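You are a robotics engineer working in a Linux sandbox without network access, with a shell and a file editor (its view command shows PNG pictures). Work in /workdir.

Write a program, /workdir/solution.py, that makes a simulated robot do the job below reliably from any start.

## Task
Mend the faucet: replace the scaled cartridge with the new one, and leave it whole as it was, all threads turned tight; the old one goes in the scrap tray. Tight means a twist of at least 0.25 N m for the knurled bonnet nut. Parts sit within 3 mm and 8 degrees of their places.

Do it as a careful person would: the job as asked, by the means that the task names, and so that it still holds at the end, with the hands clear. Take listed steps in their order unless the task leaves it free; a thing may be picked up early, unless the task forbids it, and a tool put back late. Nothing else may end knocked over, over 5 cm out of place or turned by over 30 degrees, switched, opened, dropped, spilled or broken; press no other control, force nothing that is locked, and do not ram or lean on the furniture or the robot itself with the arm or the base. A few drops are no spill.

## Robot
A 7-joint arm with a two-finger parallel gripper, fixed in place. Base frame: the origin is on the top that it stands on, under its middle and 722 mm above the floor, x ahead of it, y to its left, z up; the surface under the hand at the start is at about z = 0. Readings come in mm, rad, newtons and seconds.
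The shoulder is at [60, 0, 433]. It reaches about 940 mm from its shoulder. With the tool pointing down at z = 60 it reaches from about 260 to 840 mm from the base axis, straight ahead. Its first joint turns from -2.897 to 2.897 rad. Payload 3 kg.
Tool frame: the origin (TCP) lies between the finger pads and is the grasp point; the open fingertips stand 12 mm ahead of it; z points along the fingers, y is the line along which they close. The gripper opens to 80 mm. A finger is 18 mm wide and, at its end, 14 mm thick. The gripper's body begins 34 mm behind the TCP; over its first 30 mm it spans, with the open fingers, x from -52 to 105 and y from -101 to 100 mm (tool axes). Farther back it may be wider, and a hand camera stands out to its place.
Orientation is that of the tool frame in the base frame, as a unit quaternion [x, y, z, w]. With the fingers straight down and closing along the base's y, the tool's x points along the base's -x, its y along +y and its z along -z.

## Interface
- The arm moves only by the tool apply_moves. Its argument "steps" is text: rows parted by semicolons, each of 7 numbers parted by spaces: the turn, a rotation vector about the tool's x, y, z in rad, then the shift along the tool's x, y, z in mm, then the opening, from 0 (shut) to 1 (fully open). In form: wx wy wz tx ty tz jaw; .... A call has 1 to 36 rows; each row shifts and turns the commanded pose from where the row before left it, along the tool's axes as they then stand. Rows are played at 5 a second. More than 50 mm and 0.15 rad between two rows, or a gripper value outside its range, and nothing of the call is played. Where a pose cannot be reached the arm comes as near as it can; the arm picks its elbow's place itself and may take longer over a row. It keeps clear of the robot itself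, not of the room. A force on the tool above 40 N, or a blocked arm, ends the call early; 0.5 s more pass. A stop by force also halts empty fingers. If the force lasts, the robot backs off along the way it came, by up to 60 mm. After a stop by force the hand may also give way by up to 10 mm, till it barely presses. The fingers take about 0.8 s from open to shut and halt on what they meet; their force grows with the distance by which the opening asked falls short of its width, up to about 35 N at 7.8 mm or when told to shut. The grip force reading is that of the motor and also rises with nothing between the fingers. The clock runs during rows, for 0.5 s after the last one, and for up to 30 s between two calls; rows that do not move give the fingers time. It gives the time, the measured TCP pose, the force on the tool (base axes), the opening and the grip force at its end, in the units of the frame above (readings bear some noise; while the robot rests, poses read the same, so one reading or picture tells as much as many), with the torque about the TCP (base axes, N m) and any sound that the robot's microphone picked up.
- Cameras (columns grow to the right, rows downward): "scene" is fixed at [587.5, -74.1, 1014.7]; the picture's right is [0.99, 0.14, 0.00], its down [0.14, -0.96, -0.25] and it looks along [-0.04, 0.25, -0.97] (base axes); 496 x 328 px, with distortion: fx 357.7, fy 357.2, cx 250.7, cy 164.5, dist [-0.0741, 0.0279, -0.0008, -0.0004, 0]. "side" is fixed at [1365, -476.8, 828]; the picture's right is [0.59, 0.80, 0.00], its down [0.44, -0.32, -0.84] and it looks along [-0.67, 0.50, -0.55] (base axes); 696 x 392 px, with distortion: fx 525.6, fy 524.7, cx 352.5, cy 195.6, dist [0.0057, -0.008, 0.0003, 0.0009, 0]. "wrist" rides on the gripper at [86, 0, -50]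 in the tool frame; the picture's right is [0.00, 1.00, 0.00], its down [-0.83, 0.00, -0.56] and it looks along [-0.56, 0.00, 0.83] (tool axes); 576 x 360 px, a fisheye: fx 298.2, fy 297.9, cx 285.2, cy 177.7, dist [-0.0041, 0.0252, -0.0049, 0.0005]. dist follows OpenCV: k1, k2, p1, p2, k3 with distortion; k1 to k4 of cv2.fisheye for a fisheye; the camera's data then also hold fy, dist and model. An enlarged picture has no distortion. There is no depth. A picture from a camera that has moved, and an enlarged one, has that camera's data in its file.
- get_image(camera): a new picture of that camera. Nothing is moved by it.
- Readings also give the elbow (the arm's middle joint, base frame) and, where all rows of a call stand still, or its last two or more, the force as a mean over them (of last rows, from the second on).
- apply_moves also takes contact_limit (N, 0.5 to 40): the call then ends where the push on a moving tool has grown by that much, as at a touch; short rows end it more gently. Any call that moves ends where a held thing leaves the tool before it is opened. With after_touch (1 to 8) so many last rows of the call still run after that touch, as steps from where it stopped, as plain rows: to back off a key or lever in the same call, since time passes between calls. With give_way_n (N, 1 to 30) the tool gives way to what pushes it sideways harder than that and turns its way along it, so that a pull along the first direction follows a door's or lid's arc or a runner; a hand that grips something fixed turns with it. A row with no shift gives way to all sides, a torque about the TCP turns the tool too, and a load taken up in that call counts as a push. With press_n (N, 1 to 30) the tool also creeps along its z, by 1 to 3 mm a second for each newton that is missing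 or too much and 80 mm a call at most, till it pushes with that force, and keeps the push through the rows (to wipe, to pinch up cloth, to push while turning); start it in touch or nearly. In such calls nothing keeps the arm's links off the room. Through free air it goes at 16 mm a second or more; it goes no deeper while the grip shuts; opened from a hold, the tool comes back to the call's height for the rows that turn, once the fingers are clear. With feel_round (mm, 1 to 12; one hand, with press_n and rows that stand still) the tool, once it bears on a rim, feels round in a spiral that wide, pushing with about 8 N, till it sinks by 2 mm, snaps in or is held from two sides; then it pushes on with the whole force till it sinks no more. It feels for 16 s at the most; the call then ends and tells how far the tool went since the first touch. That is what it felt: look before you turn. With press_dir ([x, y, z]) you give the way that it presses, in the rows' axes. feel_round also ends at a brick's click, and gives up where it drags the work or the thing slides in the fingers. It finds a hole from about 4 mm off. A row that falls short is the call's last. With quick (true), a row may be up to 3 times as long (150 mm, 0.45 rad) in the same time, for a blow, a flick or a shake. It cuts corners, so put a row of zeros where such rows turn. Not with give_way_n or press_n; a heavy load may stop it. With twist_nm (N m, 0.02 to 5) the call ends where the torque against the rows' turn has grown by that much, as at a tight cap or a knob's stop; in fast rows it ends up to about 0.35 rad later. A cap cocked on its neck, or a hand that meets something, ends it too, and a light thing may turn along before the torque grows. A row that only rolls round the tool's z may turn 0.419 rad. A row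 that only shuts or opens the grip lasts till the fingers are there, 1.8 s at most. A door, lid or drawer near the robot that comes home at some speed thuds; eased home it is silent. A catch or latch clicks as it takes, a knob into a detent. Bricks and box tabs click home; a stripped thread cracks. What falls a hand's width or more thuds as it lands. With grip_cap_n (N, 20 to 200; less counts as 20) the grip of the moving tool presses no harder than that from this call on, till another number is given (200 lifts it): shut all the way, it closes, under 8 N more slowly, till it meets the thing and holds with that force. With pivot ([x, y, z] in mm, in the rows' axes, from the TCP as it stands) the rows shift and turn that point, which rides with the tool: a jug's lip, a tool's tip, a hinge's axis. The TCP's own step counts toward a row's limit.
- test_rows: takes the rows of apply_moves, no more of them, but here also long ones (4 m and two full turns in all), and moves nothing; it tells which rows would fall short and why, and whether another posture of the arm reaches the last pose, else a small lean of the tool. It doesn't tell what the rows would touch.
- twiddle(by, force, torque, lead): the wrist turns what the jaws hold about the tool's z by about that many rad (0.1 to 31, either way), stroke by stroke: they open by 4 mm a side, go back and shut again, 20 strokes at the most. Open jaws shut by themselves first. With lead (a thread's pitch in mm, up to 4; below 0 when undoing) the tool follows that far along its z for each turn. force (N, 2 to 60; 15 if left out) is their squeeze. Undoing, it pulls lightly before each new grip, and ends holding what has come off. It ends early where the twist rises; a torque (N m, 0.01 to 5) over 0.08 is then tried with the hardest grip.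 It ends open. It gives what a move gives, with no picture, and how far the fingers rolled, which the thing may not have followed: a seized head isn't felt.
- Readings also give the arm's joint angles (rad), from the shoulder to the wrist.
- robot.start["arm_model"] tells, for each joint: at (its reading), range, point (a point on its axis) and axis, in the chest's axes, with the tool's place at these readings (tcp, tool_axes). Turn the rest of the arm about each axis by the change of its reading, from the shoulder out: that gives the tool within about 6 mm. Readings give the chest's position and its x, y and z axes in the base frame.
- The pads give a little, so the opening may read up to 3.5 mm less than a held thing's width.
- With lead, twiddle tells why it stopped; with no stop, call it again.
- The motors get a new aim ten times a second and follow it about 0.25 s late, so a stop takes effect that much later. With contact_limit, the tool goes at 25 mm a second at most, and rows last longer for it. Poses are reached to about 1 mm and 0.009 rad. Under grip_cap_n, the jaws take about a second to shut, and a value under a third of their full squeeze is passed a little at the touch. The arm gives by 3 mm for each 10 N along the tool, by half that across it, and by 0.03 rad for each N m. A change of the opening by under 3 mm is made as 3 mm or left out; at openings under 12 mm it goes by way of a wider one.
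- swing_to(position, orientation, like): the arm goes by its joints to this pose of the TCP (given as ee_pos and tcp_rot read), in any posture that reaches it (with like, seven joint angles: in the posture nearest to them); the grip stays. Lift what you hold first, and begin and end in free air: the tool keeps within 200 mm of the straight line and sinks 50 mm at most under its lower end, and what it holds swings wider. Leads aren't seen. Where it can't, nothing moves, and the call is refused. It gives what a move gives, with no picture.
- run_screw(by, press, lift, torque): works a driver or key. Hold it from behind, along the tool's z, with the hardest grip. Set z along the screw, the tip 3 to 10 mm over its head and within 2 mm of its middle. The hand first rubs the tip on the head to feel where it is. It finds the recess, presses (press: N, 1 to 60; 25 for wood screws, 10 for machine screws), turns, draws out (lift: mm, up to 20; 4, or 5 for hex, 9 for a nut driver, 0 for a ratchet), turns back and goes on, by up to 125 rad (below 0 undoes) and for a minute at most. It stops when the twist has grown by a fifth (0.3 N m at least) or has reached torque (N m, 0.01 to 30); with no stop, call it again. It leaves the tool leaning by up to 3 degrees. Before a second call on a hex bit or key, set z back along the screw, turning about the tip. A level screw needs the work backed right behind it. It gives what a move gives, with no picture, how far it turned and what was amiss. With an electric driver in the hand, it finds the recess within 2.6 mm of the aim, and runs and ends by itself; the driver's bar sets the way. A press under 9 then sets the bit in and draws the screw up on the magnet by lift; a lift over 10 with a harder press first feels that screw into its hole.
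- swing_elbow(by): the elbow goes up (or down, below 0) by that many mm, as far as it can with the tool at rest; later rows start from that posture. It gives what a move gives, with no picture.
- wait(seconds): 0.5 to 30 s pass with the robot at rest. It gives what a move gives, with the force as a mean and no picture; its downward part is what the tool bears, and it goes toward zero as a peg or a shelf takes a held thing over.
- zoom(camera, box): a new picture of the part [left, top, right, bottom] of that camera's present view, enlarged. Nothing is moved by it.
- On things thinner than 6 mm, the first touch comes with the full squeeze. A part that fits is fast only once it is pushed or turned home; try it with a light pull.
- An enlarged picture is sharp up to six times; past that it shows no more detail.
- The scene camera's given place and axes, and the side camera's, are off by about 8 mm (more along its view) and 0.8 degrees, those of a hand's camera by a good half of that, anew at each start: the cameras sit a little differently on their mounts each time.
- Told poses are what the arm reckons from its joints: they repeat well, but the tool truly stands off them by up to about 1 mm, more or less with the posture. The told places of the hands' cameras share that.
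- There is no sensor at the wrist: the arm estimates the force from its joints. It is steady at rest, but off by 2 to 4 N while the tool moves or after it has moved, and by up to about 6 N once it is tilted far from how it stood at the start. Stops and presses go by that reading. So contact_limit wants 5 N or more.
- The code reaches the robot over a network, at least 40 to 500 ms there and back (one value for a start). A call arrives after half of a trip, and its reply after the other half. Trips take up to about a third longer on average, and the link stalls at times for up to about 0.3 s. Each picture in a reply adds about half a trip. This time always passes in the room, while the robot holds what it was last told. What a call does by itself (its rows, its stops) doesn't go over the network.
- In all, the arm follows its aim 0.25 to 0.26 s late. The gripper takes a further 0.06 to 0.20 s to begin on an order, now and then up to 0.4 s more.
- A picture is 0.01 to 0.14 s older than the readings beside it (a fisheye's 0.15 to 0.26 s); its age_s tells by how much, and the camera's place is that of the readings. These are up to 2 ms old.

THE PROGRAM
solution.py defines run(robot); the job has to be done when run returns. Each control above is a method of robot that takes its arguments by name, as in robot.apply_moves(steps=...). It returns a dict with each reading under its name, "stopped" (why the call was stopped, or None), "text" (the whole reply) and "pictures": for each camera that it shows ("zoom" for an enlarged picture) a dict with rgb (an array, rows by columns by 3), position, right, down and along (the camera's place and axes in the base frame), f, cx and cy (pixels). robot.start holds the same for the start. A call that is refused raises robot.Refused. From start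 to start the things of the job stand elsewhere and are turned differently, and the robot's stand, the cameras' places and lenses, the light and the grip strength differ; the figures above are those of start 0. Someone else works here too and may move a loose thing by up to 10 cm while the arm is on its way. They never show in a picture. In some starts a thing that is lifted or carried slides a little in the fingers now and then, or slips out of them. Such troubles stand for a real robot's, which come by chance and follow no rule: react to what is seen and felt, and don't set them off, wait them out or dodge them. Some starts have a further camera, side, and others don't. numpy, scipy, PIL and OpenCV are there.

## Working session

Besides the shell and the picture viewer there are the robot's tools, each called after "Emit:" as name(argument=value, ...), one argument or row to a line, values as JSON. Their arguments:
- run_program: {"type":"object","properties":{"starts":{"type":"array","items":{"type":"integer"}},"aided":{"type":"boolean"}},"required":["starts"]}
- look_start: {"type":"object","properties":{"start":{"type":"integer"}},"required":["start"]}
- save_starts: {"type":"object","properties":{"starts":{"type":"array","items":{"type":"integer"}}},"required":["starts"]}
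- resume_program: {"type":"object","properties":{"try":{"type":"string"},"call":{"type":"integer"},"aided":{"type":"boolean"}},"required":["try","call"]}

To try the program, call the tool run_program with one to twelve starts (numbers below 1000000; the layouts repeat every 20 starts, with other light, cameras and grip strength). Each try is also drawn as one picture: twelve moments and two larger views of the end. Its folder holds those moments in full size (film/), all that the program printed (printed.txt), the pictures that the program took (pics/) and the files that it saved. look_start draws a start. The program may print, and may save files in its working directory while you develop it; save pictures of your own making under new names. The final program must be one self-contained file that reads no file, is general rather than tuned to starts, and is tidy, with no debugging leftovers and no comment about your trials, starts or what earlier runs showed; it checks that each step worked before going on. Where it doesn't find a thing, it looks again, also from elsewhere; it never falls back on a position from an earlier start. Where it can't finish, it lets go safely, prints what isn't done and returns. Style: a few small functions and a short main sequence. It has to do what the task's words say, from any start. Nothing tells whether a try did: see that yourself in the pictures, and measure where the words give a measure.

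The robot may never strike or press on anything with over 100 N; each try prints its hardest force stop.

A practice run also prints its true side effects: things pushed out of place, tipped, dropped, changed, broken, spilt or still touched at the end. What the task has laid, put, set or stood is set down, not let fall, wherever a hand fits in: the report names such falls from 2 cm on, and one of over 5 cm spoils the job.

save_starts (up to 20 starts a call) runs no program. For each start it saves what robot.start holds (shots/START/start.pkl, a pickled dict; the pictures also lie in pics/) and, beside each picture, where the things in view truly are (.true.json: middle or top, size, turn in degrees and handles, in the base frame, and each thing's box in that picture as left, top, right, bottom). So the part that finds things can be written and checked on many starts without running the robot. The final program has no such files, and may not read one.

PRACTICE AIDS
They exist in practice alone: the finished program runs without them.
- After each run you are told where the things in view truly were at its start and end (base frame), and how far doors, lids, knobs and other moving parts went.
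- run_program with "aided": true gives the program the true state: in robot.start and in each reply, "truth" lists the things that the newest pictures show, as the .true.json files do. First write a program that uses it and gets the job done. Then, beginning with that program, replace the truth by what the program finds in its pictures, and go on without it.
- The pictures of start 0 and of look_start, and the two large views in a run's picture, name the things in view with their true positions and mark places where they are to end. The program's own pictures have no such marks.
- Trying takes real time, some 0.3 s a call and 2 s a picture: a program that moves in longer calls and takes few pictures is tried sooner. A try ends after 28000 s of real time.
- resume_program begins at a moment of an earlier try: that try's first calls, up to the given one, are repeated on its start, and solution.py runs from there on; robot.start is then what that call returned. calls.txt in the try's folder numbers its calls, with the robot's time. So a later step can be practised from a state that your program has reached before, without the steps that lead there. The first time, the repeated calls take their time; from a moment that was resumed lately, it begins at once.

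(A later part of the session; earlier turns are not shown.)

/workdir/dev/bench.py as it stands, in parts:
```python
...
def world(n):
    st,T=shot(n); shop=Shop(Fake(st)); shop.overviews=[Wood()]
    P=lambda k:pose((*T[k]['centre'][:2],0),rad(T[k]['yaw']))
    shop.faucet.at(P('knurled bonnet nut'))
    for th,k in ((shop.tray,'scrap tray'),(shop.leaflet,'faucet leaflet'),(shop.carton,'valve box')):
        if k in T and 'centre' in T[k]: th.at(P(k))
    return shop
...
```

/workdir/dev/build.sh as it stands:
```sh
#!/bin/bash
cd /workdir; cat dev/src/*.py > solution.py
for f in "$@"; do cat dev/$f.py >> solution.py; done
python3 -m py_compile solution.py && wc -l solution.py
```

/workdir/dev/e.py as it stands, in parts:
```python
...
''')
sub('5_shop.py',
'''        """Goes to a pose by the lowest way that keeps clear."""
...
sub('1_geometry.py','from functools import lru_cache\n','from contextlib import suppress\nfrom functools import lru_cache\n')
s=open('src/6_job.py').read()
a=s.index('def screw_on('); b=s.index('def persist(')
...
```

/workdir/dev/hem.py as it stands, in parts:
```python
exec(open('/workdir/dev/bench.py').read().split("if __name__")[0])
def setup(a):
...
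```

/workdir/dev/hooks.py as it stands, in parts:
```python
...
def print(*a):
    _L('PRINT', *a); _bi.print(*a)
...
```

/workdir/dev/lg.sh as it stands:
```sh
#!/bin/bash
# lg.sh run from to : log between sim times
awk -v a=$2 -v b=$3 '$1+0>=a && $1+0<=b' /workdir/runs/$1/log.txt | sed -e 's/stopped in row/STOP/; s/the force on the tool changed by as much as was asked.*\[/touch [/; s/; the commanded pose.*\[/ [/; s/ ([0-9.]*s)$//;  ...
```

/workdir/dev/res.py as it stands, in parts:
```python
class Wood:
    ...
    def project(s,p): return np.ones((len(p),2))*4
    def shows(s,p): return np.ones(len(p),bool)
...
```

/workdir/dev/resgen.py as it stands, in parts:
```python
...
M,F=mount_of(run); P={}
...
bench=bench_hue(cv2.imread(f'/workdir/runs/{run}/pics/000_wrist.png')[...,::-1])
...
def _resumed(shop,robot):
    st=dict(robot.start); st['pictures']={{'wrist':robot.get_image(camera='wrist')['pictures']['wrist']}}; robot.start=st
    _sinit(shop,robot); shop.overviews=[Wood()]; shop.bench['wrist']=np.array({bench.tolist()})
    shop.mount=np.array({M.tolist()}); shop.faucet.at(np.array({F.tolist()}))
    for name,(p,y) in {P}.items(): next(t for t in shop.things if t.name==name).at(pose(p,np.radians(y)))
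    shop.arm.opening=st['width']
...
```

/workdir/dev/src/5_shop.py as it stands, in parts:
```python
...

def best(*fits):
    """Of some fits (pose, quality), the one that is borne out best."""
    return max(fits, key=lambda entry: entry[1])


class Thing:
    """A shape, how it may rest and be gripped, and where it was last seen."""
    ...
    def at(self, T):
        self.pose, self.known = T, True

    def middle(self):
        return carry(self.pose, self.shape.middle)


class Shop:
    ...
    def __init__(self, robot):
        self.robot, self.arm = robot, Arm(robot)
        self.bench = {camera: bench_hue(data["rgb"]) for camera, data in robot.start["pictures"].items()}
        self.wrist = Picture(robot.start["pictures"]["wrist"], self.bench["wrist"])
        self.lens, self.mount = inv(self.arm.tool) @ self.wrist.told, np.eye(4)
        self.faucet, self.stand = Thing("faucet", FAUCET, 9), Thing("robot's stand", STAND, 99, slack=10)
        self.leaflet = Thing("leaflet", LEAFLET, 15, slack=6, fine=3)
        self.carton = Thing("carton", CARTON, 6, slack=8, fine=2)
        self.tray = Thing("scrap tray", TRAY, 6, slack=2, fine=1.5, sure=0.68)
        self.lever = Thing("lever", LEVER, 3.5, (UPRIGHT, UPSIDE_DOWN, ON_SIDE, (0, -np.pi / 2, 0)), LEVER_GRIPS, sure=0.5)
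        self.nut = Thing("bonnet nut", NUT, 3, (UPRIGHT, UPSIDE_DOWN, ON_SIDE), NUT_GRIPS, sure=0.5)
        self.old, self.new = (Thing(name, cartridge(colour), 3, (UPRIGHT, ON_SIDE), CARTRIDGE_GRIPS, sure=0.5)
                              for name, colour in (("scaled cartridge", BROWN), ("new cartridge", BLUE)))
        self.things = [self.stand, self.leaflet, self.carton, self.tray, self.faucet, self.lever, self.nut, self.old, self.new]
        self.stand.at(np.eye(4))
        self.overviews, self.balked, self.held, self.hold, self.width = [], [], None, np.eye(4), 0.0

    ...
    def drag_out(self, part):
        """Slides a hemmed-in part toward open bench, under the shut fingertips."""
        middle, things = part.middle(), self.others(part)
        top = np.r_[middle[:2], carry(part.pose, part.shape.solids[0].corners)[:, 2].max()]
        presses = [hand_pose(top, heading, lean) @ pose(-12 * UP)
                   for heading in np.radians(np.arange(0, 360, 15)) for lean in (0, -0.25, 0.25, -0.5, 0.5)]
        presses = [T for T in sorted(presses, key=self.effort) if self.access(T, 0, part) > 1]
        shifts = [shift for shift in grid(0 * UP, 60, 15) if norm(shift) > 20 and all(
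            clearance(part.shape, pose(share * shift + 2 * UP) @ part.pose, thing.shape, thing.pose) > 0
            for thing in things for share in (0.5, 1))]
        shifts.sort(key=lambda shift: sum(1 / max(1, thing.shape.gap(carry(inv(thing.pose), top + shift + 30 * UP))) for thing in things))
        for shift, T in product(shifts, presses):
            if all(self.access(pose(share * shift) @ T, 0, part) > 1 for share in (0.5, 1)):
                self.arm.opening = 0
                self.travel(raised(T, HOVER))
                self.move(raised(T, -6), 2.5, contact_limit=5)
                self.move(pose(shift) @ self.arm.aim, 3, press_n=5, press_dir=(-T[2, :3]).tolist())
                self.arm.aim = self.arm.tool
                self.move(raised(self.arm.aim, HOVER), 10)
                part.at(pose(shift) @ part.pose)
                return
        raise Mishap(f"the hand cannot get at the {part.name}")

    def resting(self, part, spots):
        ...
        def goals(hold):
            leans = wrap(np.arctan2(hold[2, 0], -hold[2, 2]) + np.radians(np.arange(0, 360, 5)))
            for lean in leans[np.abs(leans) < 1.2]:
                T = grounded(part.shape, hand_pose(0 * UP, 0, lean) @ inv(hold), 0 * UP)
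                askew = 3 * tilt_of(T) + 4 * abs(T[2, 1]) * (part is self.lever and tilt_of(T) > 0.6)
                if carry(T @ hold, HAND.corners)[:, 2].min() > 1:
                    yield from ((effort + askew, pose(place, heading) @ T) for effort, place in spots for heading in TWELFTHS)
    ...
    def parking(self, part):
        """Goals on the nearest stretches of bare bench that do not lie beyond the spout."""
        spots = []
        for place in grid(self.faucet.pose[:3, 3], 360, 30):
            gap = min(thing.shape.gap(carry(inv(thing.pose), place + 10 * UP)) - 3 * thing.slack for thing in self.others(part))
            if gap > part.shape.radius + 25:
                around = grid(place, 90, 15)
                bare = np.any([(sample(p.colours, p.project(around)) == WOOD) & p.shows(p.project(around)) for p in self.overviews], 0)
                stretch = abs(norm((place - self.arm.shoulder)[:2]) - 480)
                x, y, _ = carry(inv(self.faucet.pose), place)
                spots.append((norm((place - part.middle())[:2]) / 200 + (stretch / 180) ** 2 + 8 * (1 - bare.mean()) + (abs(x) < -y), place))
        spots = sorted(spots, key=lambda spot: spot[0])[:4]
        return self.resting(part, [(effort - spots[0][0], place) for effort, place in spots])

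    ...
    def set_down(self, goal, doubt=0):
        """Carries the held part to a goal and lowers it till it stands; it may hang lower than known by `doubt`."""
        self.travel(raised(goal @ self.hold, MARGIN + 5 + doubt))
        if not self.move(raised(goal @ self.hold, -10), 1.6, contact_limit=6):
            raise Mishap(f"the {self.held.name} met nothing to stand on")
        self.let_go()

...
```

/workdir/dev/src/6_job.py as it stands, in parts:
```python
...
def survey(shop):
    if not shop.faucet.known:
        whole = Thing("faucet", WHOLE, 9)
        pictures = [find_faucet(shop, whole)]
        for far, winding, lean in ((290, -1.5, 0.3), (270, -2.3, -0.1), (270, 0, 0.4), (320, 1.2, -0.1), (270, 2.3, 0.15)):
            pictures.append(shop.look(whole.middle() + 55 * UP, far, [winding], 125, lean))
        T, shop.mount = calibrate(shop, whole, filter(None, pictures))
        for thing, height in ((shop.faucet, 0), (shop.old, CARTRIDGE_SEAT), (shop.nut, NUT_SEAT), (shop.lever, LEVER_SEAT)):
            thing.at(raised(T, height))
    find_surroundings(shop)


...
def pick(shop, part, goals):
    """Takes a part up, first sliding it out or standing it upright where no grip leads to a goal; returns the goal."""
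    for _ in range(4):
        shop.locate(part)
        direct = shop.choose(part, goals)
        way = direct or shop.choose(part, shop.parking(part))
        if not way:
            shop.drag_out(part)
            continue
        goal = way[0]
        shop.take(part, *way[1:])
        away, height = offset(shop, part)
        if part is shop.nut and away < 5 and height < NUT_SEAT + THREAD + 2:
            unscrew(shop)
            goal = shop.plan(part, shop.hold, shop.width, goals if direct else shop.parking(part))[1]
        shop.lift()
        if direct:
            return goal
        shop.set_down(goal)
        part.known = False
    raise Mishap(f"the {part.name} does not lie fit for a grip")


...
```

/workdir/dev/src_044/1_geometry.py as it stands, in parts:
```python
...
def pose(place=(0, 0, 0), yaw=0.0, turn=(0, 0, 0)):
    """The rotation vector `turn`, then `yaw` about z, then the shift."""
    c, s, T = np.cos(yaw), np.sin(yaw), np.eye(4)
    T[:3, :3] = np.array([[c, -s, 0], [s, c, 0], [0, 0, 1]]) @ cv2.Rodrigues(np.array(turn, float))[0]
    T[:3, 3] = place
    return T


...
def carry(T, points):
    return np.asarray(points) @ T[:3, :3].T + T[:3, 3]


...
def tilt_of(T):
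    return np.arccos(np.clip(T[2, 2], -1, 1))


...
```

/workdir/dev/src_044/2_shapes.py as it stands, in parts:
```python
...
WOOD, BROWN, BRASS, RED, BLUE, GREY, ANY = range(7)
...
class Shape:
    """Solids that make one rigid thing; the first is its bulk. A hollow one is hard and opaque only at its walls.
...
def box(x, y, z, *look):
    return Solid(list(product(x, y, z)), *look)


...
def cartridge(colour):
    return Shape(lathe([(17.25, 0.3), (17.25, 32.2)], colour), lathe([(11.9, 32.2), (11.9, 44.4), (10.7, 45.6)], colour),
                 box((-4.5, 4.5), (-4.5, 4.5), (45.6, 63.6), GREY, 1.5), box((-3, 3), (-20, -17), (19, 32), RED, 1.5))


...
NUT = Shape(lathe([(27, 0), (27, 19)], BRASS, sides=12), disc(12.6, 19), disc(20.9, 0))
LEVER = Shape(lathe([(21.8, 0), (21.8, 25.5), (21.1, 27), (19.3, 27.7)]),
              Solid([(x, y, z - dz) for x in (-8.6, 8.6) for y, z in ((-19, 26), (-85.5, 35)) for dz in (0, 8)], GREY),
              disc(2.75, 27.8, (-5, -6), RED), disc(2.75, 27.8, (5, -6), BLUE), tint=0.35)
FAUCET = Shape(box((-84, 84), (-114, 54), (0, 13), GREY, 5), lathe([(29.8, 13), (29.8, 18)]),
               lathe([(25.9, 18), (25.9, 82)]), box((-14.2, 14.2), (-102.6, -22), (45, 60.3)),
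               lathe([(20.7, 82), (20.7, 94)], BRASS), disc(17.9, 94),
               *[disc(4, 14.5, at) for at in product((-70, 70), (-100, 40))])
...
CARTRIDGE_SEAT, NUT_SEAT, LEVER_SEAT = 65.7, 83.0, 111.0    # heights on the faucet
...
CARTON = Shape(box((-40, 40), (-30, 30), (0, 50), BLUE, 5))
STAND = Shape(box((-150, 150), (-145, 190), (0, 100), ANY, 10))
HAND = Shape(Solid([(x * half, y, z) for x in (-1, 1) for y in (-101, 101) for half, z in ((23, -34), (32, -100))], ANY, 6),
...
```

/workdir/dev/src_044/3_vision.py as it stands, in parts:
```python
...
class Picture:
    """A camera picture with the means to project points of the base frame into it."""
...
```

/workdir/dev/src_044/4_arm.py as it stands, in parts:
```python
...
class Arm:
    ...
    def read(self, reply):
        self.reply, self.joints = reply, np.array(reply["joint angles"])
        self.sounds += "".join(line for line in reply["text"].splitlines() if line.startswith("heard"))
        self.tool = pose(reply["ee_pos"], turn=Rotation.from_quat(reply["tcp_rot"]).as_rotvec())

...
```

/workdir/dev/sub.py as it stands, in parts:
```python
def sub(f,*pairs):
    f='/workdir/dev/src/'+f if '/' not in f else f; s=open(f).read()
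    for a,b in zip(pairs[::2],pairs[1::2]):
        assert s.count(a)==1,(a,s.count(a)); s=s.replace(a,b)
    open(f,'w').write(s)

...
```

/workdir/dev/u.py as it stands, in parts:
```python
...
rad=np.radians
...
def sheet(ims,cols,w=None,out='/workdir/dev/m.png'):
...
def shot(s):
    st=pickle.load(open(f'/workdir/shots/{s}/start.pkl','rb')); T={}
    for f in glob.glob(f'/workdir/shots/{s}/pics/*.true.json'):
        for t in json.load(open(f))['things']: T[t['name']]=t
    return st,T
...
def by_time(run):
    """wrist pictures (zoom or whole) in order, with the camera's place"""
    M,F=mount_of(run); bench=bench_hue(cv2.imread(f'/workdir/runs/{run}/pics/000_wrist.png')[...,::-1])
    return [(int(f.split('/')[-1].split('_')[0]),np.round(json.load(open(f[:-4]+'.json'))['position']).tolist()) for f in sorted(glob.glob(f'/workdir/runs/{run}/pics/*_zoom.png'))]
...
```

```bash
cd /workdir; dev/lg.sh 056_start100 1200 1400 170 | grep -v "refine faucet" | head -24; python3 dev/resgen.py 055_start99 194 4 >/dev/null; dev/build.sh hooks res; cat dev/hem.out
```

```text
1255.8 c3 travel [433.8, 371.5, 246.0] h-30 l0 q[0.7, 0.2, 0.1, 2.3, -0.0, 0.6, -1.8]
1255.8 c4 refine lever n1 p1 [392.4, 394.5, 1.1] y-99.6 t0.4 q0.87
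1259.8 c6 travel [368.7, 351.7, 248.2] h-120 l0 q[0.9, 0.1, -0.0, 2.5, -0.0, 0.5, -0.2]
1259.8 c7 refine lever n6 p2 [391.7, 394.9, -0.8] y-98.8 t0.8 q0.79
1259.8 c7 refine lever n1 p2 [391.7, 394.9, -0.8] y-98.6 t0.8 q0.80
1259.8 c7 refine lever n1 p2 [391.4, 394.9, -0.6] y-98.7 t0.0 q0.78
1259.8 c7 choose lever None
1259.8 c7 choose lever None
1274.9 c9 travel [391.4, 394.9, 79.1] h-90 l0 q[0.8, 0.6, 0.0, 2.3, -0.1, 0.3, -0.7]
1279.3 c10   > {'contact_limit': 5} [392.0, 394.1, 40.3] h-90 l0 w0.0 F [0.5, 0.0, -2.0] T [-0.03, -0.1, 0.09] STOP 19: touch []
1282.5 c11   > {'press_n': 5} [375.7, 368.5, 40.3] h-90 l0 w0.0 F [0.5, 0.2, -1.1] T [-0.03, -0.13, 0.07] STOP 13: the force on the tool passed its limit at 40 N (the rea
1286.9 c14 travel [362.4, 301.1, 246.5] h-90 l0 q[0.7, -0.0, 0.1, 2.6, 0.0, 0.5, -0.8]
1286.9 c15 refine lever n1 p1 [363.5, 350.4, -0.1] y-95.8 t3.9 q0.01
1286.9 c15 refine lever n8 p1 [386.4, 387.2, -0.3] y-99.4 t2.8 q0.78
1292.3 c17 travel [455.1, 389.2, 287.3] h0 l0 q[0.6, 0.2, 0.2, 2.2, -0.1, 0.7, -2.3]
1292.3 c18 refine lever n6 p2 [386.7, 388.1, -1.2] y-99.6 t0.4 q0.65
1292.3 c18 refine lever n1 p2 [386.7, 388.1, -1.1] y-99.6 t0.5 q0.65
1292.3 c18 refine lever n1 p2 [386.7, 388.1, -1.2] y-99.8 t0.0 q0.67
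1292.3 c18 choose lever None
1292.3 c18 choose lever None
1307.0 c20 travel [386.7, 388.1, 78.5] h-90 l0 q[1.0, 0.6, -0.1, 2.3, 0.2, 0.2, -0.8]
1311.2 c21   > {'contact_limit': 5} [387.0, 388.4, 40.0] h-90 l0 w0.0 F [0.6, 1.1, 1.3] T [-0.13, 0.09, 0.23] STOP 18: touch []
1315.7 c22   > {'press_n': 5} [341.8, 359.2, 40.2] h-90 l-0 w0.0 F [2.4, 2.0, 3.9] T [0.02, -0.32, 0.17]  []
1319.7 c25 travel [342.7, 309.2, 245.9] h-90 l0 q[1.0, -0.0, -0.2, 2.7, 0.0, 0.5, -0.8]
1326 solution.py
lever up {'faucet': 19, 'leaflet': 5} nogrip {'faucet': 5, 'leaflet': 3} t5.3
lever side {'faucet': 17, 'leaflet': 6, "robot's stand": 1} nogrip {'faucet': 4, 'leaflet': 1} t4.3
lever down {'faucet': 17, 'leaflet': 7} nogrip {'faucet': 3} t23.2
nut up {'leaflet': 5, 'faucet': 18, 'scrap tray': 1} nogrip {'faucet': 4} t1.7
nut side {'faucet': 20, 'leaflet': 4} nogrip {'leaflet': 3, 'faucet': 2} t2.7
nut down {'leaflet': 5, 'faucet': 18, 'scrap tray': 1} nogrip {'faucet': 4} t2.6
new up {'faucet': 19, 'leaflet': 4, 'scrap tray': 1} nogrip {'leaflet': 1} t1.4
new side {'faucet': 17, 'leaflet': 6, 'scrap tray': 1} nogrip {'leaflet': 5} t1.7
```

Emit:
resume_program(
  try="055_start99",
  call=194,
)

```text
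start 99: the program ran to its end; ended at 1312 s after 403 calls; force stops 0; side effects: none; picture: runs/057_start99/film.png
truly, at the start (base frame, mm): new cartridge middle [193.0, 472.0, 32.0], turned 73.0 degrees; knurled bonnet nut middle [258.0, 421.0, 93.0], turned 45.0 degrees; faucet lever middle [281.0, 397.0, 129.0], turned 45.0 degrees; scrap tray top [463.0, 598.0, 4.0], turned 45.0 degrees
truly, at the end (base frame, mm): new cartridge middle [-110.0, 405.0, 32.0], turned 89.0 degrees; knurled bonnet nut middle [108.0, 330.0, 10.0], turned 45.0 degrees; faucet lever middle [417.0, 208.0, 18.0], turned 15.0 degrees; scaled cartridge middle [463.0, 597.0, 36.0], turned 59.0 degrees; scrap tray top [463.0, 598.0, 4.0], turned 45.0 degrees; faucet leaflet middle [127.0, 638.0, 133.0], turned 52.0 degrees
Mishap: the new cartridge does not lie fit for a grip.
Mishap: the new cartridge slipped in the fingers.
Mishap: the arm did not get where it should.
Mishap: the new cartridge slipped in the fingers.
Mishap: the arm did not get where it should.
Mishap: the arm did not get where it should.
Mishap: the new cartridge has been moved.
Mishap: the new cartridge has been moved.
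Mishap: the new cartridge does not lie fit for a grip.
Mishap: the new cartridge slipped in the fingers.
Stopped, as the new cartridge slipped in the fingers. Not done: fit the new cartridge; screw the bonnet nut tight; press the lever on.
```

```bash
cd /workdir; dev/lg.sh 057_start99 400 1400 175 | grep -v "refine faucet\|travel\| n1 p\|puzzle\|choose.*None" | head -60
```

```text
 414.9 c4 refine new cartridge n8 p1 [214.8, 516.1, 15.8] y175.2 t92.0 q0.70
 419.7 c7 refine new cartridge n6 p2 [216.0, 515.0, 17.5] y161.9 t89.2 q0.63
 433.6 c10   > {'contact_limit': 5} [199.7, 515.8, 46.8] h-30 l-0 w0.0 F [0.8, 0.5, 1.0] T [-0.05, 0.09, 0.03] STOP 19: touch []
 438.2 c11   > {'press_n': 5} [229.0, 559.7, 47.1] h-30 l-0 w0.0 F [-2.2, 0.3, 7.0] T [-0.1, -0.22, 0.0]  []
 442.0 c15 refine new cartridge n8 p1 [243.4, 558.0, 15.9] y-179.3 t92.0 q0.66
 446.7 c18 refine new cartridge n6 p2 [245.1, 557.2, 17.8] y177.7 t89.2 q0.61
 446.7 c18 choose new cartridge hold [-1.7, 1.9, 7.5] h-48 l120 hand [237.6, 557.2, 20.5] h-179 l31 goal [-116.6, 420.7, 15.5] y48.1 t65.0 by [-110.9, 420.7, 21.0] h0 l55
 463.9 c25   > {'contact_limit': 8} [237.3, 557.4, 19.7] h-179 l30 w50.0 F [1.9, 2.5, 1.6] T [-0.41, 0.06, 0.39]  []
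 465.8 c26 take new cartridge w34.0 hold [-1.7, 2.2, 7.6] h-48 l120 hand [237.2, 557.5, 19.9] h-179 l30
 488.1 c32   > {'contact_limit': 6} [-111.4, 421.1, 21.5] h-0 l55 w33.8 F [-0.4, 0.3, 1.1] T [0.11, -0.06, -0.19] STOP 14: touch []
 496.2 c37 refine new cartridge n8 p1 [-116.2, 420.5, 17.5] y20.1 t93.0 q0.60
 502.0 c40 refine new cartridge n6 p2 [-116.1, 420.4, 17.9] y44.2 t91.1 q0.73
 502.0 c40 choose new cartridge hold [0.0, 0.0, 9.0] h-44 l90 hand [-107.1, 420.5, 17.6] h1 l-1 goal [-112.3, 420.7, 10.9] y44.4 t40.0 by [-106.6, 420.7, 17.8] h0 l50
 519.9 c47   > {'contact_limit': 8} [-107.3, 421.4, 18.2] h1 l-1 w50.0 F [0.5, 2.6, 1.8] T [-0.28, 0.07, -0.01]  []
 521.7 c48 take new cartridge w33.8 hold [1.0, 0.4, 9.1] h-44 l90 hand [-107.3, 421.4, 18.2] h1 l-1
 534.8 c52   > {'contact_limit': 6} [-107.0, 423.1, 17.7] h0 l49 w33.8 F [0.8, -0.9, 1.5] T [0.05, 0.27, -0.01] STOP 15: touch []
 542.9 c57 refine new cartridge n8 p1 [-101.4, 420.5, 16.3] y12.1 t92.1 q0.66
 548.1 c60 refine new cartridge n6 p2 [-101.5, 420.6, 16.5] y31.3 t92.2 q0.62
 548.1 c60 choose new cartridge hold [0.0, 0.0, 9.0] h-49 l110 hand [-92.4, 420.1, 17.8] h-1 l19 goal [-116.0, 420.7, 14.7] y49.4 t60.0 by [-108.2, 420.7, 19.2] h0 l50
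 565.9 c68   > {'contact_limit': 8} [-92.3, 420.9, 17.8] h-1 l19 w50.0 F [1.0, -0.3, 1.0] T [-0.07, 0.08, 0.0]  []
 568.0 c69 take new cartridge w34.0 hold [0.0, -0.0, 8.9] h-49 l110 hand [-92.4, 420.4, 18.0] h-1 l19
 582.3 c74   > {'contact_limit': 6} [-108.0, 421.6, 19.1] h0 l50 w34.0 F [0.3, -0.1, 0.7] T [0.16, 0.03, -0.1] STOP 15: touch []
 585.2 c76 PRINT Mishap: the new cartridge does not lie fit for a grip.
 590.3 c79 refine new cartridge n8 p1 [-111.1, 427.4, 17.4] y13.1 t93.3 q0.66
 595.6 c82 refine new cartridge n6 p2 [-111.1, 427.5, 16.1] y28.6 t89.5 q0.78
 595.6 c82 choose new cartridge hold [-8.0, 3.9, 16.4] h-26 l100 hand [-94.8, 428.2, 25.2] h3 l10 goal [-112.3, 420.7, 10.9] y26.2 t40.0 by [-108.6, 420.7, 29.1] h0 l60
 611.0 c88   > {'contact_limit': 8} [-94.5, 428.4, 25.7] h3 l10 w50.0 F [0.5, 1.1, 1.0] T [-0.11, 0.04, 0.06]  []
 612.3 c89 take new cartridge w33.6 hold [-8.0, 3.6, 16.3] h-26 l100 hand [-95.0, 428.3, 25.2] h2 l11
 627.0 c94   > {'contact_limit': 6} [-108.6, 419.9, 28.3] h0 l60 w33.6 F [-1.6, 0.6, 0.4] T [-0.03, -0.09, -0.3] STOP 16: touch []
 636.7 c100 refine new cartridge n8 p1 [-100.9, 416.9, 17.2] y27.0 t92.6 q0.73
 642.2 c103 refine new cartridge n6 p2 [-101.2, 416.9, 15.7] y33.2 t89.1 q0.75
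 642.2 c103 choose new cartridge hold [-2.4, 1.7, 8.5] h-34 l100 hand [-92.8, 416.8, 18.7] h-1 l11 goal [-114.3, 420.7, 13.0] y34.1 t50.0 by [-109.8, 420.7, 20.7] h0 l50
 660.3 c111   > {'contact_limit': 8} [-93.2, 416.8, 19.3] h-1 l11 w49.8 F [0.1, 0.8, 1.2] T [-0.2, -0.08, 0.14]  []
 661.9 c112 take new cartridge w33.8 hold [-2.5, 1.4, 8.2] h-34 l100 hand [-93.2, 416.8, 19.4] h-1 l11
 675.5 c116   > {'contact_limit': 6} [-110.5, 421.1, 19.5] h-1 l49 w33.8 F [0.0, -0.9, 0.1] T [0.15, 0.0, 0.02] STOP 16: touch []
 683.5 c121 refine new cartridge n8 p1 [-106.8, 417.5, 16.3] y-14.0 t92.8 q0.58
 688.9 c124 refine new cartridge n6 p2 [-106.8, 417.8, 16.0] y0.9 t90.0 q0.63
 688.9 c124 choose new cartridge hold [0.0, 0.0, 9.0] h-50 l100 hand [-97.9, 417.5, 16.0] h-2 l10 goal [-114.3, 420.7, 13.0] y49.7 t50.0 by [-107.5, 420.7, 18.8] h0 l50
 706.3 c131   > {'contact_limit': 8} [-97.5, 417.8, 16.4] h-2 l10 w49.8 F [1.2, 1.0, -0.4] T [-0.13, 0.2, 0.17]  []
 707.9 c132 take new cartridge w34.0 hold [0.4, 0.2, 9.3] h-50 l100 hand [-97.8, 417.8, 16.8] h-2 l10
 714.4 c135   > {} [-99.6, 419.1, 170.6] h-1 l7 w0.0 F [1.0, 1.4, 0.4] T [-0.19, 0.07, 0.11] STOP 6: the held thing left the tool []
 714.4 c135 PRINT Mishap: the new cartridge slipped in the fingers.
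 720.6 c141 refine new cartridge n8 p1 [-164.3, 411.4, -1.3] y-42.6 t2.2 q0.16
 729.4 c150 refine new cartridge n24 p3 [-161.8, 411.2, 18.4] y-159.0 t91.7 q0.55
 740.7 c156 refine new cartridge n6 p2 [-161.7, 412.4, 17.4] y-154.6 t89.7 q0.71
 740.7 c156 choose new cartridge hold [5.2, -2.5, 49.9] h-26 l-40 hand [-211.6, 412.2, 23.5] h0 l50 goal [-101.9, 415.1, 5.6] y-64.0 t20.0 by [-101.9, 426.8, 54.5] h-90 l-20
 753.9 c158   > {} [-240.5, 412.6, 171.5] h0 l46 w38.6 F [-0.6, 0.2, 1.6] T [0.01, -0.04, -0.22] STOP 15: the arm was blocked (hand on something outside) []
 753.9 c158 PRINT Mishap: the arm did not get where it should.
 762.9 c165 refine new cartridge n6 p2 [-161.8, 413.1, 17.3] y27.5 t89.9 q0.76
 762.9 c165 choose new cartridge hold [6.9, -3.6, 47.5] h-27 l-60 hand [-209.3, 413.0, 25.3] h0 l30 goal [-101.9, 410.3, 10.8] y-62.6 t40.0 by [-101.9, 434.8, 52.2] h-90 l-20
 781.5 c173   > {'contact_limit': 8} [-209.5, 413.4, 25.5] h0 l30 w39.5 F [0.1, 0.3, -1.1] T [0.08, 0.01, 0.0]  []
 782.8 c174 take new cartridge w22.6 hold [6.8, -3.5, 47.7] h-27 l-60 hand [-209.5, 413.4, 25.5] h0 l30
 791.1 c177   > {} [-150.8, 425.8, 182.1] h-50 l3 w0.0 F [1.0, 1.6, -1.3] T [-0.31, 0.03, 0.03] STOP 16: the held thing left the tool ['heard: thud']
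 791.1 c177 PRINT Mishap: the new cartridge slipped in the fingers.
 798.4 c183 refine new cartridge n8 p1 [-179.9, 412.5, 13.9] y127.6 t91.3 q0.59
 800.8 c188 refine new cartridge n6 p2 [-180.0, 413.2, 13.0] y147.0 t92.0 q0.64
 800.8 c188 choose new cartridge hold [-4.6, 3.6, 49.9] h142 l-40 hand [-212.0, 451.4, 17.6] h-50 l52 goal [-101.9, 415.1, 5.6] y128.1 t20.0 by [-101.9, 426.8, 54.5] h-90 l-20
 811.6 c192 PRINT Mishap: the arm did not get where it should.
 817.3 c199 refine new cartridge n6 p2 [-178.7, 411.6, 17.2] y166.8 t89.8 q0.70
 817.3 c199 choose new cartridge hold [-3.6, 6.9, 47.5] h-62 l60 hand [-209.1, 448.2, 24.6] h129 l-29 goal [-101.9, 420.7, -0.3] y62.3 t0.0 by [-109.7, 420.7, 47.2] h0 l60
```

```bash
cd /workdir; dev/lg.sh 056_start100 1315 1400 150 | grep "n6\|choose\|>" | head -5; ls runs/057_start99/film runs/055_start99/pics/000*; rm -f dev/m.png; python3 - <<'EOF'
exec(open('/workdir/dev/u.py').read())
fs=sorted(glob.glob('/workdir/runs/057_start99/film/*'))
sheet([cv2.imread(f) for f in fs[6:8]+fs[-2:]],2,650)
EOF
```

```text
1315.7 c22   > {'press_n': 5} [341.8, 359.2, 40.2] h-90 l-0 w0.0 F [2.4, 2.0, 3.9] T [0.02, -0.32, 0.17]  []
1325.2 c29 refine lever n6 p2 [359.3, 369.0, -0.1] y-98.8 t1.2 q0.64
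1325.2 c29 choose lever hold [2.2, 2.2, 17.5] h-135 l20 hand [361.5, 367.2, 16.6] h126 l20 goal [530.1, 163.8, 112.3] y0.8 t0.0 by [532.2, 166.0, 129.
1344.9 c36   > {'contact_limit': 8} [361.1, 367.1, 16.9] h126 l20 w59.7 F [0.4, 0.4, -0.6] T [-0.04, -0.14, 0.17]  []
1365.5 c47   > {'contact_limit': 10} [532.7, 167.1, 129.3] h-135 l20 w43.6 F [-1.2, 2.4, 0.9] T [-0.2, -0.26, 0.36] STOP 13: touch []
runs/055_start99/pics/000_scene.json
runs/055_start99/pics/000_scene.png
runs/055_start99/pics/000_side.json
runs/055_start99/pics/000_side.png
runs/055_start99/pics/000_wrist.json
runs/055_start99/pics/000_wrist.png

runs/057_start99/film:
00_0s.png
01_52s.png
02_117s.png
03_152s.png
04_222s.png
05_310s.png
06_434s.png
07_606s.png
08_836s.png
09_1004s.png
10_1178s.png
11_1312s.png
```

View /workdir/runs/057_start99/film.png

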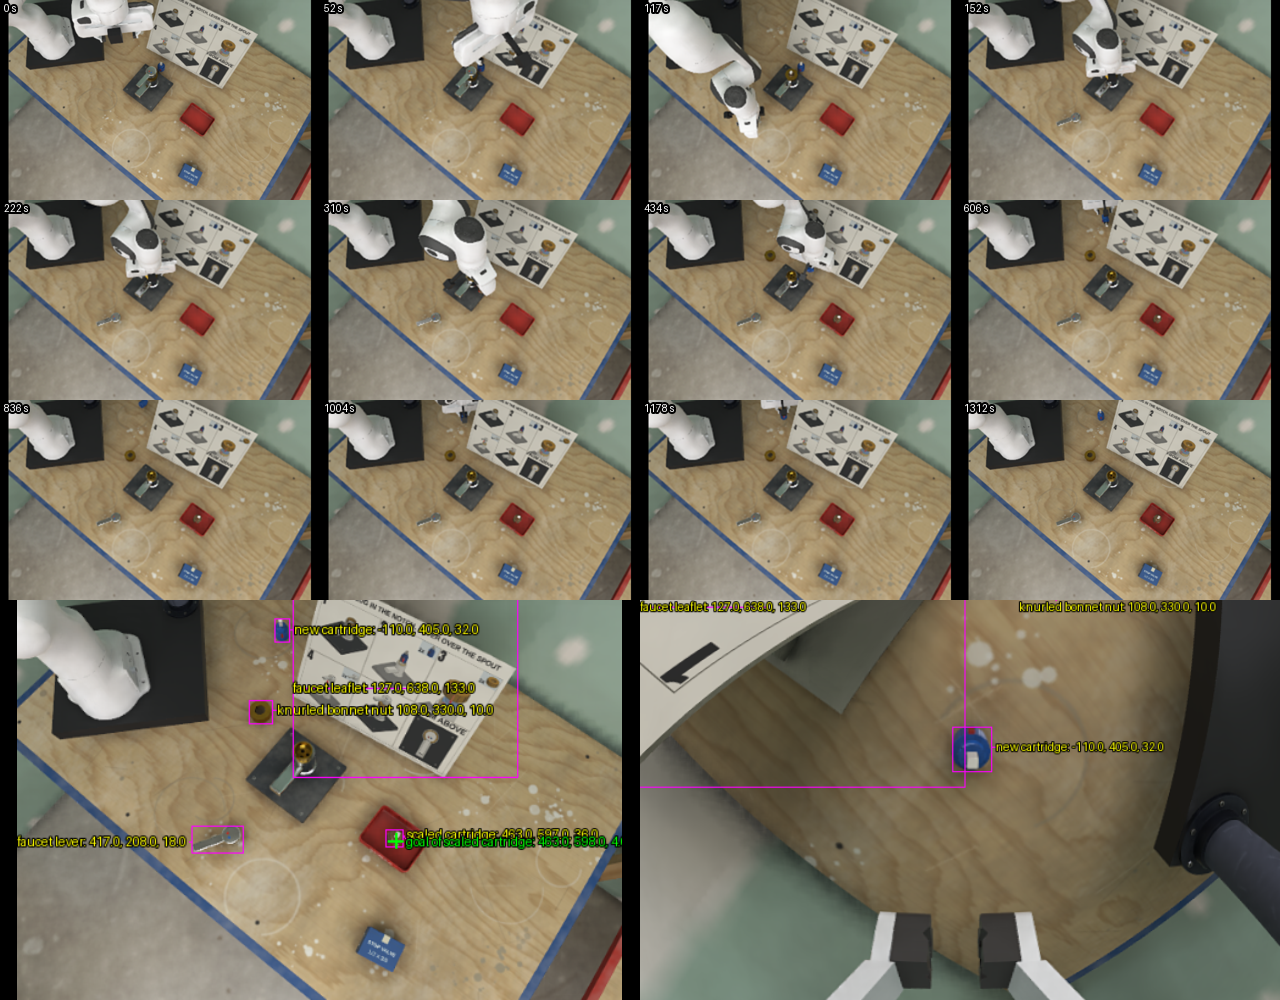

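```bash
cd /workdir; grep -l "arm was blocked" runs/*/log.txt; rm -f dev/m.png; python3 - <<'EOF'
exec(open('/workdir/dev/u.py').read())
ims=[]
for n in range(20):
    st,T=shot(n); k='knurled bonnet nut'; F=pose((*T[k]['centre'][:2],0),rad(T[k]['yaw']))
    p=Picture(st['pictures']['scene'],np.array([.16,.32])); im=p.data['rgb'][...,::-1].copy()
    for y,c in ((200,(0,255,0)),(400,(0,0,255)),(-300,(255,0,0))):
        for u in p.project(carry(F,[(x,y,0) for x in range(-900,900,30)])):
            if p.shows(u): cv2.circle(im,tuple(u.astype(int)),2,c,-1)
    cv2.putText(im,str(n),(5,25),0,0.9,(0,255,255),2); ims.append(im)
    print(n,np.round(carry(inv(F),(0,0,0)))[:2].tolist(),end='; ')
sheet(ims,5,360)
EOF
```

```text
runs/057_start99/log.txt
0 [-530.0, -165.0]; 1 [-530.0, 235.0]; 2 [-530.0, -165.0]; 3 [570.0, -264.0]; 4 [-530.0, -65.0]; 5 [470.0, 185.0]; 6 [-530.0, -65.0]; 7 [-530.0, -65.0]; 8 [570.0, 135.0]; 9 [-581.0, -115.0]; 10 [570.0, 235.0]; 11 [570.0, -265.0]; 12 [570.0, 185.0]; 13 [520.0, 235.0]; 14 [-530.0, -265.0]; 15 [-480.0, -15.0]; 16 [570.0, 134.0]; 17 [570.0, -265.0]; 18 [570.0, 235.0]; 19 [-480.0, -115.0]; 
```

View /workdir/dev/m.png

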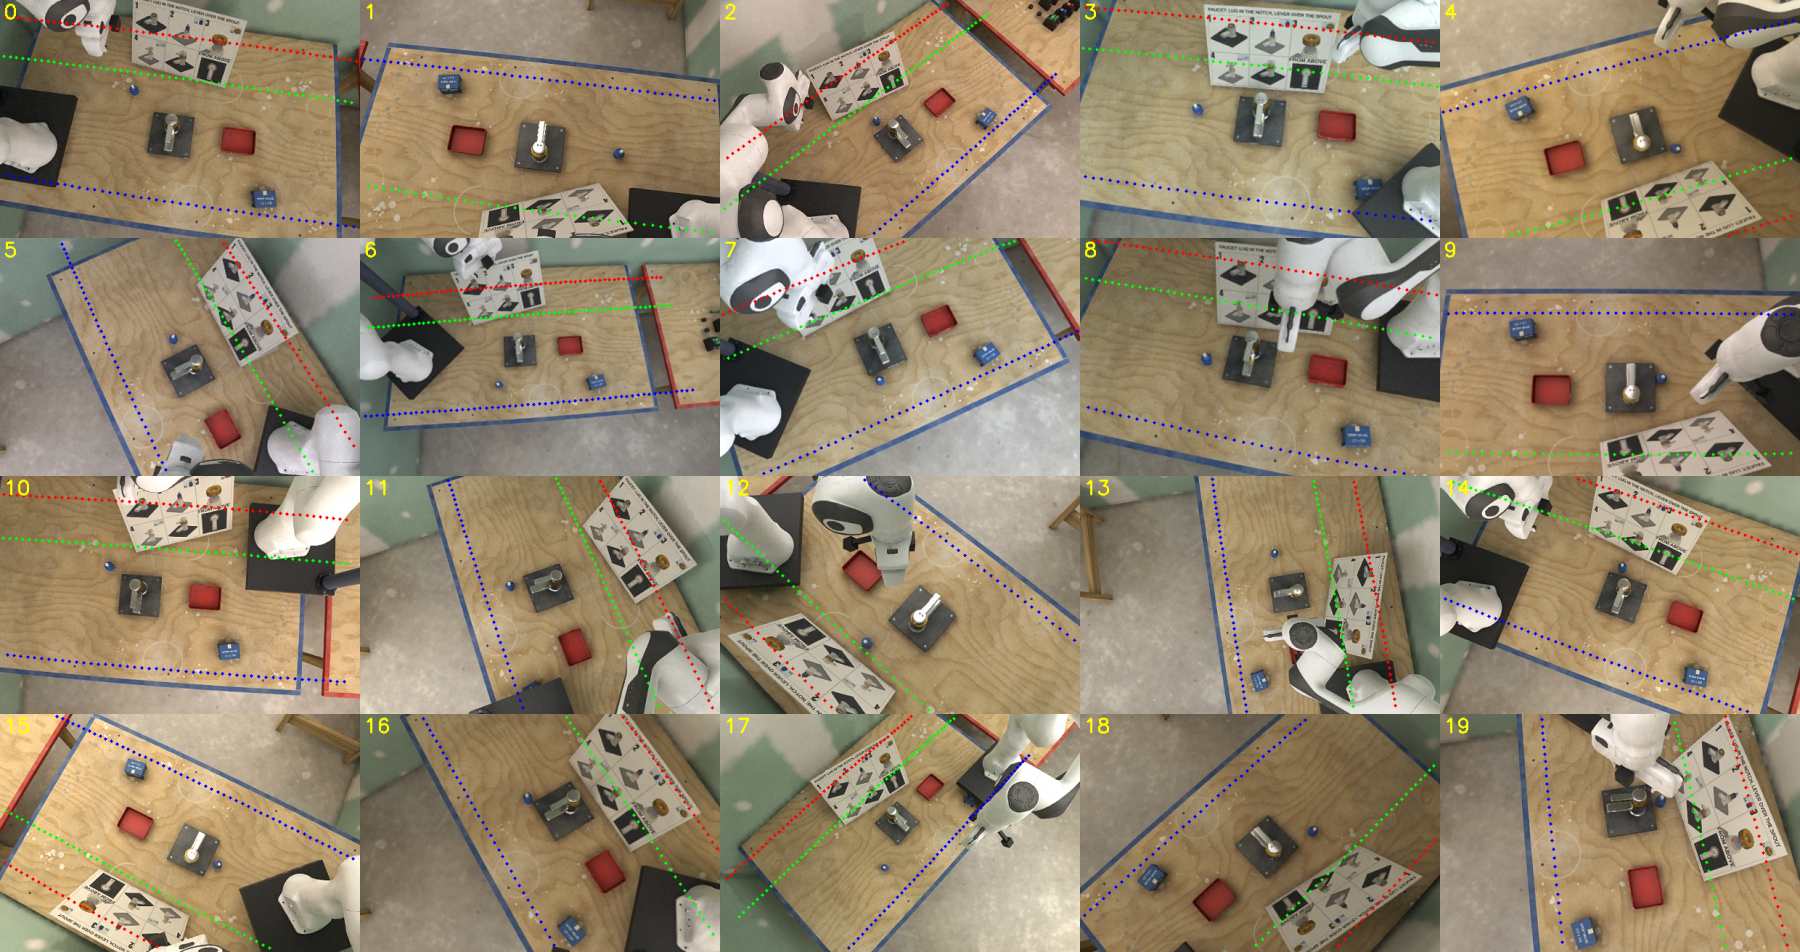

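```bash
cd /workdir; awk '$1+0>560 && $1+0<1150' runs/055_start92/log.txt | grep "choose bonnet nut hold\|PRINT\|DROP" | sed 's/ ([0-9.]*s)$//; s/choose bonnet nut//' | cut -c1-170; echo; grep -B14 -m1 "lever does not go on" runs/055_start95/log.txt | grep -v "travel\|refine faucet" | sed 's/; the commanded.*//; s/, .press_dir.: \[[^]]*\]//' | cut -c1-150;  grep "take lever" runs/055_start95/log.txt | tail -2; echo; grep -B14 -m1 "nut does not go on" runs/055_start100/log.txt | grep -v "travel\|refine faucet" | sed 's/; the commanded.*//; s/, .press_dir.: \[[^]]*\]//' | cut -c1-150;
```

```text
 605.9 c321  hold [2.7, -1.5, 1.0] h150 l160 hand [471.9, -368.7, 17.4] h179 l-20 goal [483.9, -395.4, 31.7] y-0.0 t115.0 by [481.9, -394.3, 34.0] h150 l45
 641.9 c333 PRINT Mishap: the bonnet nut does not stay upright.
 649.8 c339  hold [2.7, -1.5, 1.0] h150 l160 hand [455.4, -373.8, 17.7] h173 l-20 goal [483.9, -395.4, 31.7] y-0.0 t115.0 by [481.9, -394.3, 34.0] h150 l45
 701.1 c359  hold [0.0, -3.1, 1.0] h90 l160 hand [462.2, -372.6, 18.1] h-85 l-20 goal [483.9, -395.4, 31.7] y60.0 t115.0 by [481.9, -394.3, 34.0] h150 l45
 748.9 c379  hold [3.1, 0.0, 1.0] h-180 l160 hand [458.5, -376.7, 16.6] h140 l-21 goal [483.9, -395.4, 31.7] y-30.0 t115.0 by [481.9, -394.3, 34.0] h150 l45
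 798.9 c400  hold [-2.2, 3.9, 1.7] h120 l-150 hand [455.4, -375.9, 17.0] h-146 l30 goal [476.4, -399.7, 31.7] y150.0 t115.0 by [476.4, -396.3, 35.0] h-90 l-35
 841.1 c414 PRINT Mishap: the bonnet nut does not stay upright.
 848.8 c420  hold [1.5, -2.7, 1.0] h120 l160 hand [480.4, -372.2, 17.0] h-161 l-21 goal [483.9, -395.4, 31.7] y30.0 t115.0 by [481.9, -394.3, 34.0] h150 l45
 891.5 c439  hold [0.0, 4.5, 1.7] h90 l-150 hand [460.3, -371.7, 16.8] h-103 l30 goal [476.4, -399.7, 31.7] y-180.0 t115.0 by [476.4, -396.3, 35.0] h-90 l-35
 921.0 c448 PRINT Mishap: the bonnet nut slipped in the fingers.
 931.0 c457  hold [3.1, 0.0, 1.0] h-180 l160 hand [458.4, -375.7, 17.5] h167 l-20 goal [483.9, -395.4, 31.7] y-30.0 t115.0 by [481.9, -394.3, 34.0] h150 l45
 977.5 c477  hold [-5.8, 0.0, 2.6] h-180 l-140 hand [464.2, -383.4, 16.6] h150 l40 goal [476.4, -400.3, 30.1] y90.0 t105.0 by [476.4, -396.3, 35.0] h-90 l-35
1029.6 c496  hold [0.0, 0.0, 9.5] h-4 l70 hand [478.7, -394.1, 27.6] h90 l-20 goal [479.9, -393.1, 11.2] y154.4 t25.0 by [476.4, -391.1, 19.8] h150 l45
1075.8 c519  hold [0.0, 0.0, 15.5] h-30 l0 hand [474.1, -389.3, 15.0] h120 l-0 goal [536.4, -271.1, 88.0] y-134.8 t0.0 by [536.4, -271.1, 103.5] h-165 l-0

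 835.4 c400   > {'contact_limit': 10} [329.6, 350.3, 142.9] h-6 l0 w43.5 F [2.2, -2.6, -0.9] T [0.36, 0.3, -0.01] stopped in row 8: the force on the t
 844.9 c401   > {'press_n': 10, 'feel_round': 3} [329.1, 350.3, 137.8] h-2 l0 w43.5 F [0.8, 0.9, 1.3] T [0.11, 0.2, -0.08] stopped in row 4: it sank a
 848.5 c406 refine lever n3 p1 [330.7, 350.9, 137.8] y42.9 t0.1 q0.62 (0.1s)
 851.7 c409 line_up hold [-0.3, -0.2, 20.9] h-49 l0 goal [330.1, 350.3, 132.8] h-6 l0 (0.4s)
 854.1 c410   > {'contact_limit': 10} [329.8, 350.5, 143.5] h-6 l0 w43.5 F [0.6, 0.5, -0.1] T [0.12, 0.24, 0.12] stopped in row 9: the force on the to
 860.1 c411   > {'press_n': 10, 'feel_round': 3} [329.1, 350.4, 140.9] h-5 l1 w43.5 F [0.2, -0.8, 0.5] T [0.15, 0.24, -0.03] stopped in row 4: it sank
 861.8 c414 refine lever n3 p1 [330.2, 350.6, 137.7] y42.6 t0.2 q0.62 (0.1s)
 863.1 c415 line_up hold [-0.3, -0.6, 21.0] h-49 l0 goal [330.2, 350.0, 132.9] h-6 l0 (0.4s)
 865.4 c416   > {'contact_limit': 10} [329.6, 350.6, 143.2] h-6 l0 w43.5 F [-0.2, 1.2, -0.4] T [0.2, 0.25, 0.01] stopped in row 9: the force on the to
 873.0 c417   > {'press_n': 10, 'feel_round': 3} [329.3, 350.2, 140.9] h-4 l0 w43.5 F [2.1, -0.4, 0.0] T [0.23, 0.33, 0.0] stopped in row 4: it sank a
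 873.0 c417 PRINT Mishap: the lever does not go on.
 816.4 c389 take lever w43.7 hold [-0.5, -0.2, 18.4] h-45 l0 hand [471.7, 180.3, 17.7] h161 l5 (0.2s)
 906.1 c436 take lever w42.6 hold [0.3, 0.5, 14.8] h-75 l0 hand [482.4, 171.3, 13.7] h-151 l0 (0.2s)

 528.9 c254   > {'contact_limit': 10} [530.6, 164.2, 114.1] h-120 l0 w51.8 F [0.1, 1.4, -1.3] T [-0.05, -0.13, 0.08] stopped in row 18: the force on t
 546.2 c255   > {'press_n': 10, 'feel_round': 3} [530.6, 163.8, 113.8] h-121 l0 w51.8 F [-5.0, 0.1, 8.6] T [0.16, 0.04, 0.17]  []
 550.6 c260 refine bonnet nut n3 p1 [530.1, 164.0, 137.6] y-90.0 t0.2 q0.78 (0.1s)
 553.5 c262 line_up hold [-0.7, -0.3, 15.7] h-30 l-0 goal [529.8, 164.4, 104.0] h-120 l-0 (0.4s)
 557.9 c263   > {'contact_limit': 10} [530.4, 164.8, 113.8] h-120 l-0 w51.8 F [-0.5, 2.4, 0.0] T [-0.2, -0.09, 0.09] stopped in row 19: the force on t
 564.4 c264   > {'press_n': 10, 'feel_round': 3} [529.6, 163.1, 113.8] h-120 l-1 w51.8 F [0.9, 1.4, -0.2] T [-0.1, -0.01, 0.13] stopped in row 4: it s
 566.5 c267 refine bonnet nut n3 p1 [529.9, 163.8, 137.6] y-89.9 t0.2 q0.78 (0.1s)
 570.4 c270 line_up hold [-1.0, -0.3, 15.7] h-30 l-0 goal [529.8, 164.3, 104.0] h-120 l-0 (0.4s)
 574.9 c271   > {'contact_limit': 10} [530.7, 164.7, 113.7] h-120 l-0 w51.8 F [-0.4, 1.7, -1.7] T [-0.14, -0.19, 0.2] stopped in row 19: the force on 
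 582.0 c272   > {'press_n': 10, 'feel_round': 3} [529.8, 163.4, 113.5] h-120 l-1 w51.8 F [-0.7, 1.3, -2.1] T [-0.08, -0.23, 0.12] stopped in row 4: it
 582.0 c272 PRINT Mishap: the bonnet nut does not go on.
```

```bash
cd /workdir; python3 - <<'EOF'
exec(open('dev/sub.py').read())
sub('2_shapes.py','STAND = Shape(','''WALL = Shape(box((-900, 900), (455, 555), (0, 1200), ANY, 300))     # behind the faucet, in its frame
STAND = Shape(''')
sub('5_shop.py','press_n=5,','press_n=8,',
'''        self.faucet, self.stand = Thing("faucet", FAUCET, 9), Thing("robot's stand", STAND, 99, slack=10)
''','''        self.stand, self.wall = Thing("robot's stand", STAND, 99, slack=10), Thing("wall", WALL, 999)
        self.faucet = Thing("faucet", FAUCET, 9)
''',
'''[self.stand, self.leaflet, self.carton, self.tray, self.faucet, self.lever, self.nut, self.old, self.new]''',
'''[self.stand, self.wall, self.leaflet, self.carton, self.tray, self.faucet,
                       self.lever, self.nut, self.old, self.new]''',
'''                askew = 3 * tilt_of(T) + 4 * abs(T[2, 1]) * (part is self.lever and tilt_of(T) > 0.6)
''','''                askew = 3 * tilt_of(T) + 2 * topples(part.shape, T) + 4 * abs(T[2, 1]) * (part is self.lever and tilt_of(T) > 0.6)
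''',
'''that do not lie beyond the spout."""''','''that lie neither behind the faucet nor beyond its spout."""''',
'''                spots.append((norm((place - part.middle())[:2]) / 200 + (stretch / 180) ** 2 + 8 * (1 - bare.mean()) + (abs(x) < -y), place))
''','''                aside = (abs(x) < -y) + max(0, y - 50) / 60 + 8 * (1 - bare.mean())
                spots.append((norm((place - part.middle())[:2]) / 200 + (stretch / 180) ** 2 + aside, place))
''',
'''def best(*fits):''','''def topples(shape, T):
    """Whether a shape that is let go at a slant tips further over rather than toward upright."""
    corners, slant = carry(T, shape.corners), T[:2, 2]
    overhang = carry(T, shape.cloud.mean(0)) - corners[corners[:, 2].argmin()]
    return norm(slant) > 0.25 and overhang[:2] @ slant > -1.5 * norm(slant)


def best(*fits):''')
sub('6_job.py','''        for thing, height in ((shop.faucet, 0), (shop.old, CARTRIDGE_SEAT), (shop.nut, NUT_SEAT), (shop.lever, LEVER_SEAT)):
''','''        for thing, height in ((shop.wall, 0), (shop.faucet, 0),
                              (shop.old, CARTRIDGE_SEAT), (shop.nut, NUT_SEAT), (shop.lever, LEVER_SEAT)):
''','''        shop.set_down(goal)
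        part.known = False
''','''        shop.set_down(goal)
        shop.balked += [goal @ shop.hold] * int(topples(part.shape, goal))
        part.known = False
''')
sub('/workdir/dev/bench.py',"    shop.faucet.at(P('knurled bonnet nut'))\n","    shop.faucet.at(P('knurled bonnet nut')); shop.wall.at(shop.faucet.pose)\n")
sub('/workdir/dev/resgen.py',"shop.faucet.at(np.array({F.tolist()}))","shop.faucet.at(np.array({F.tolist()})); shop.wall.at(shop.faucet.pose)")
EOF
python3 - <<'EOF'
exec(open('/workdir/dev/u.py').read())
for n,s in (('nut',NUT),('cart',cartridge(BLUE)),('lever',LEVER)):
    print(n,s.cloud.mean(0).round(1))
    for ax in ((0,1,0),(1,0,0),(-1,0,0))[:3 if n=='lever' else 1]: print('  ',''.join('x' if topples(s,pose(turn=rad(t)*np.array(ax))) else '.' for t in range(0,181,5)))
EOF
python3 dev/resgen.py 055_start99 194 4 >/dev/null; dev/build.sh hooks res
```

```text
nut [-0.  -0.   7.8]
   ...............xxxx....xxxxxxxxxxx...
cart [-0.1 -0.6 25.3]
   .......xxxxxxxxxxxx...x..............
lever [ -0.  -18.7  19.3]
   ..........xxxxxxxxx..xxxxxxxxxxxxx...
   ...xx................xxxxxxxxxxxxx...
   .............xxxxxx.xxxxxxxxxxxxxx...
1339 solution.py
```

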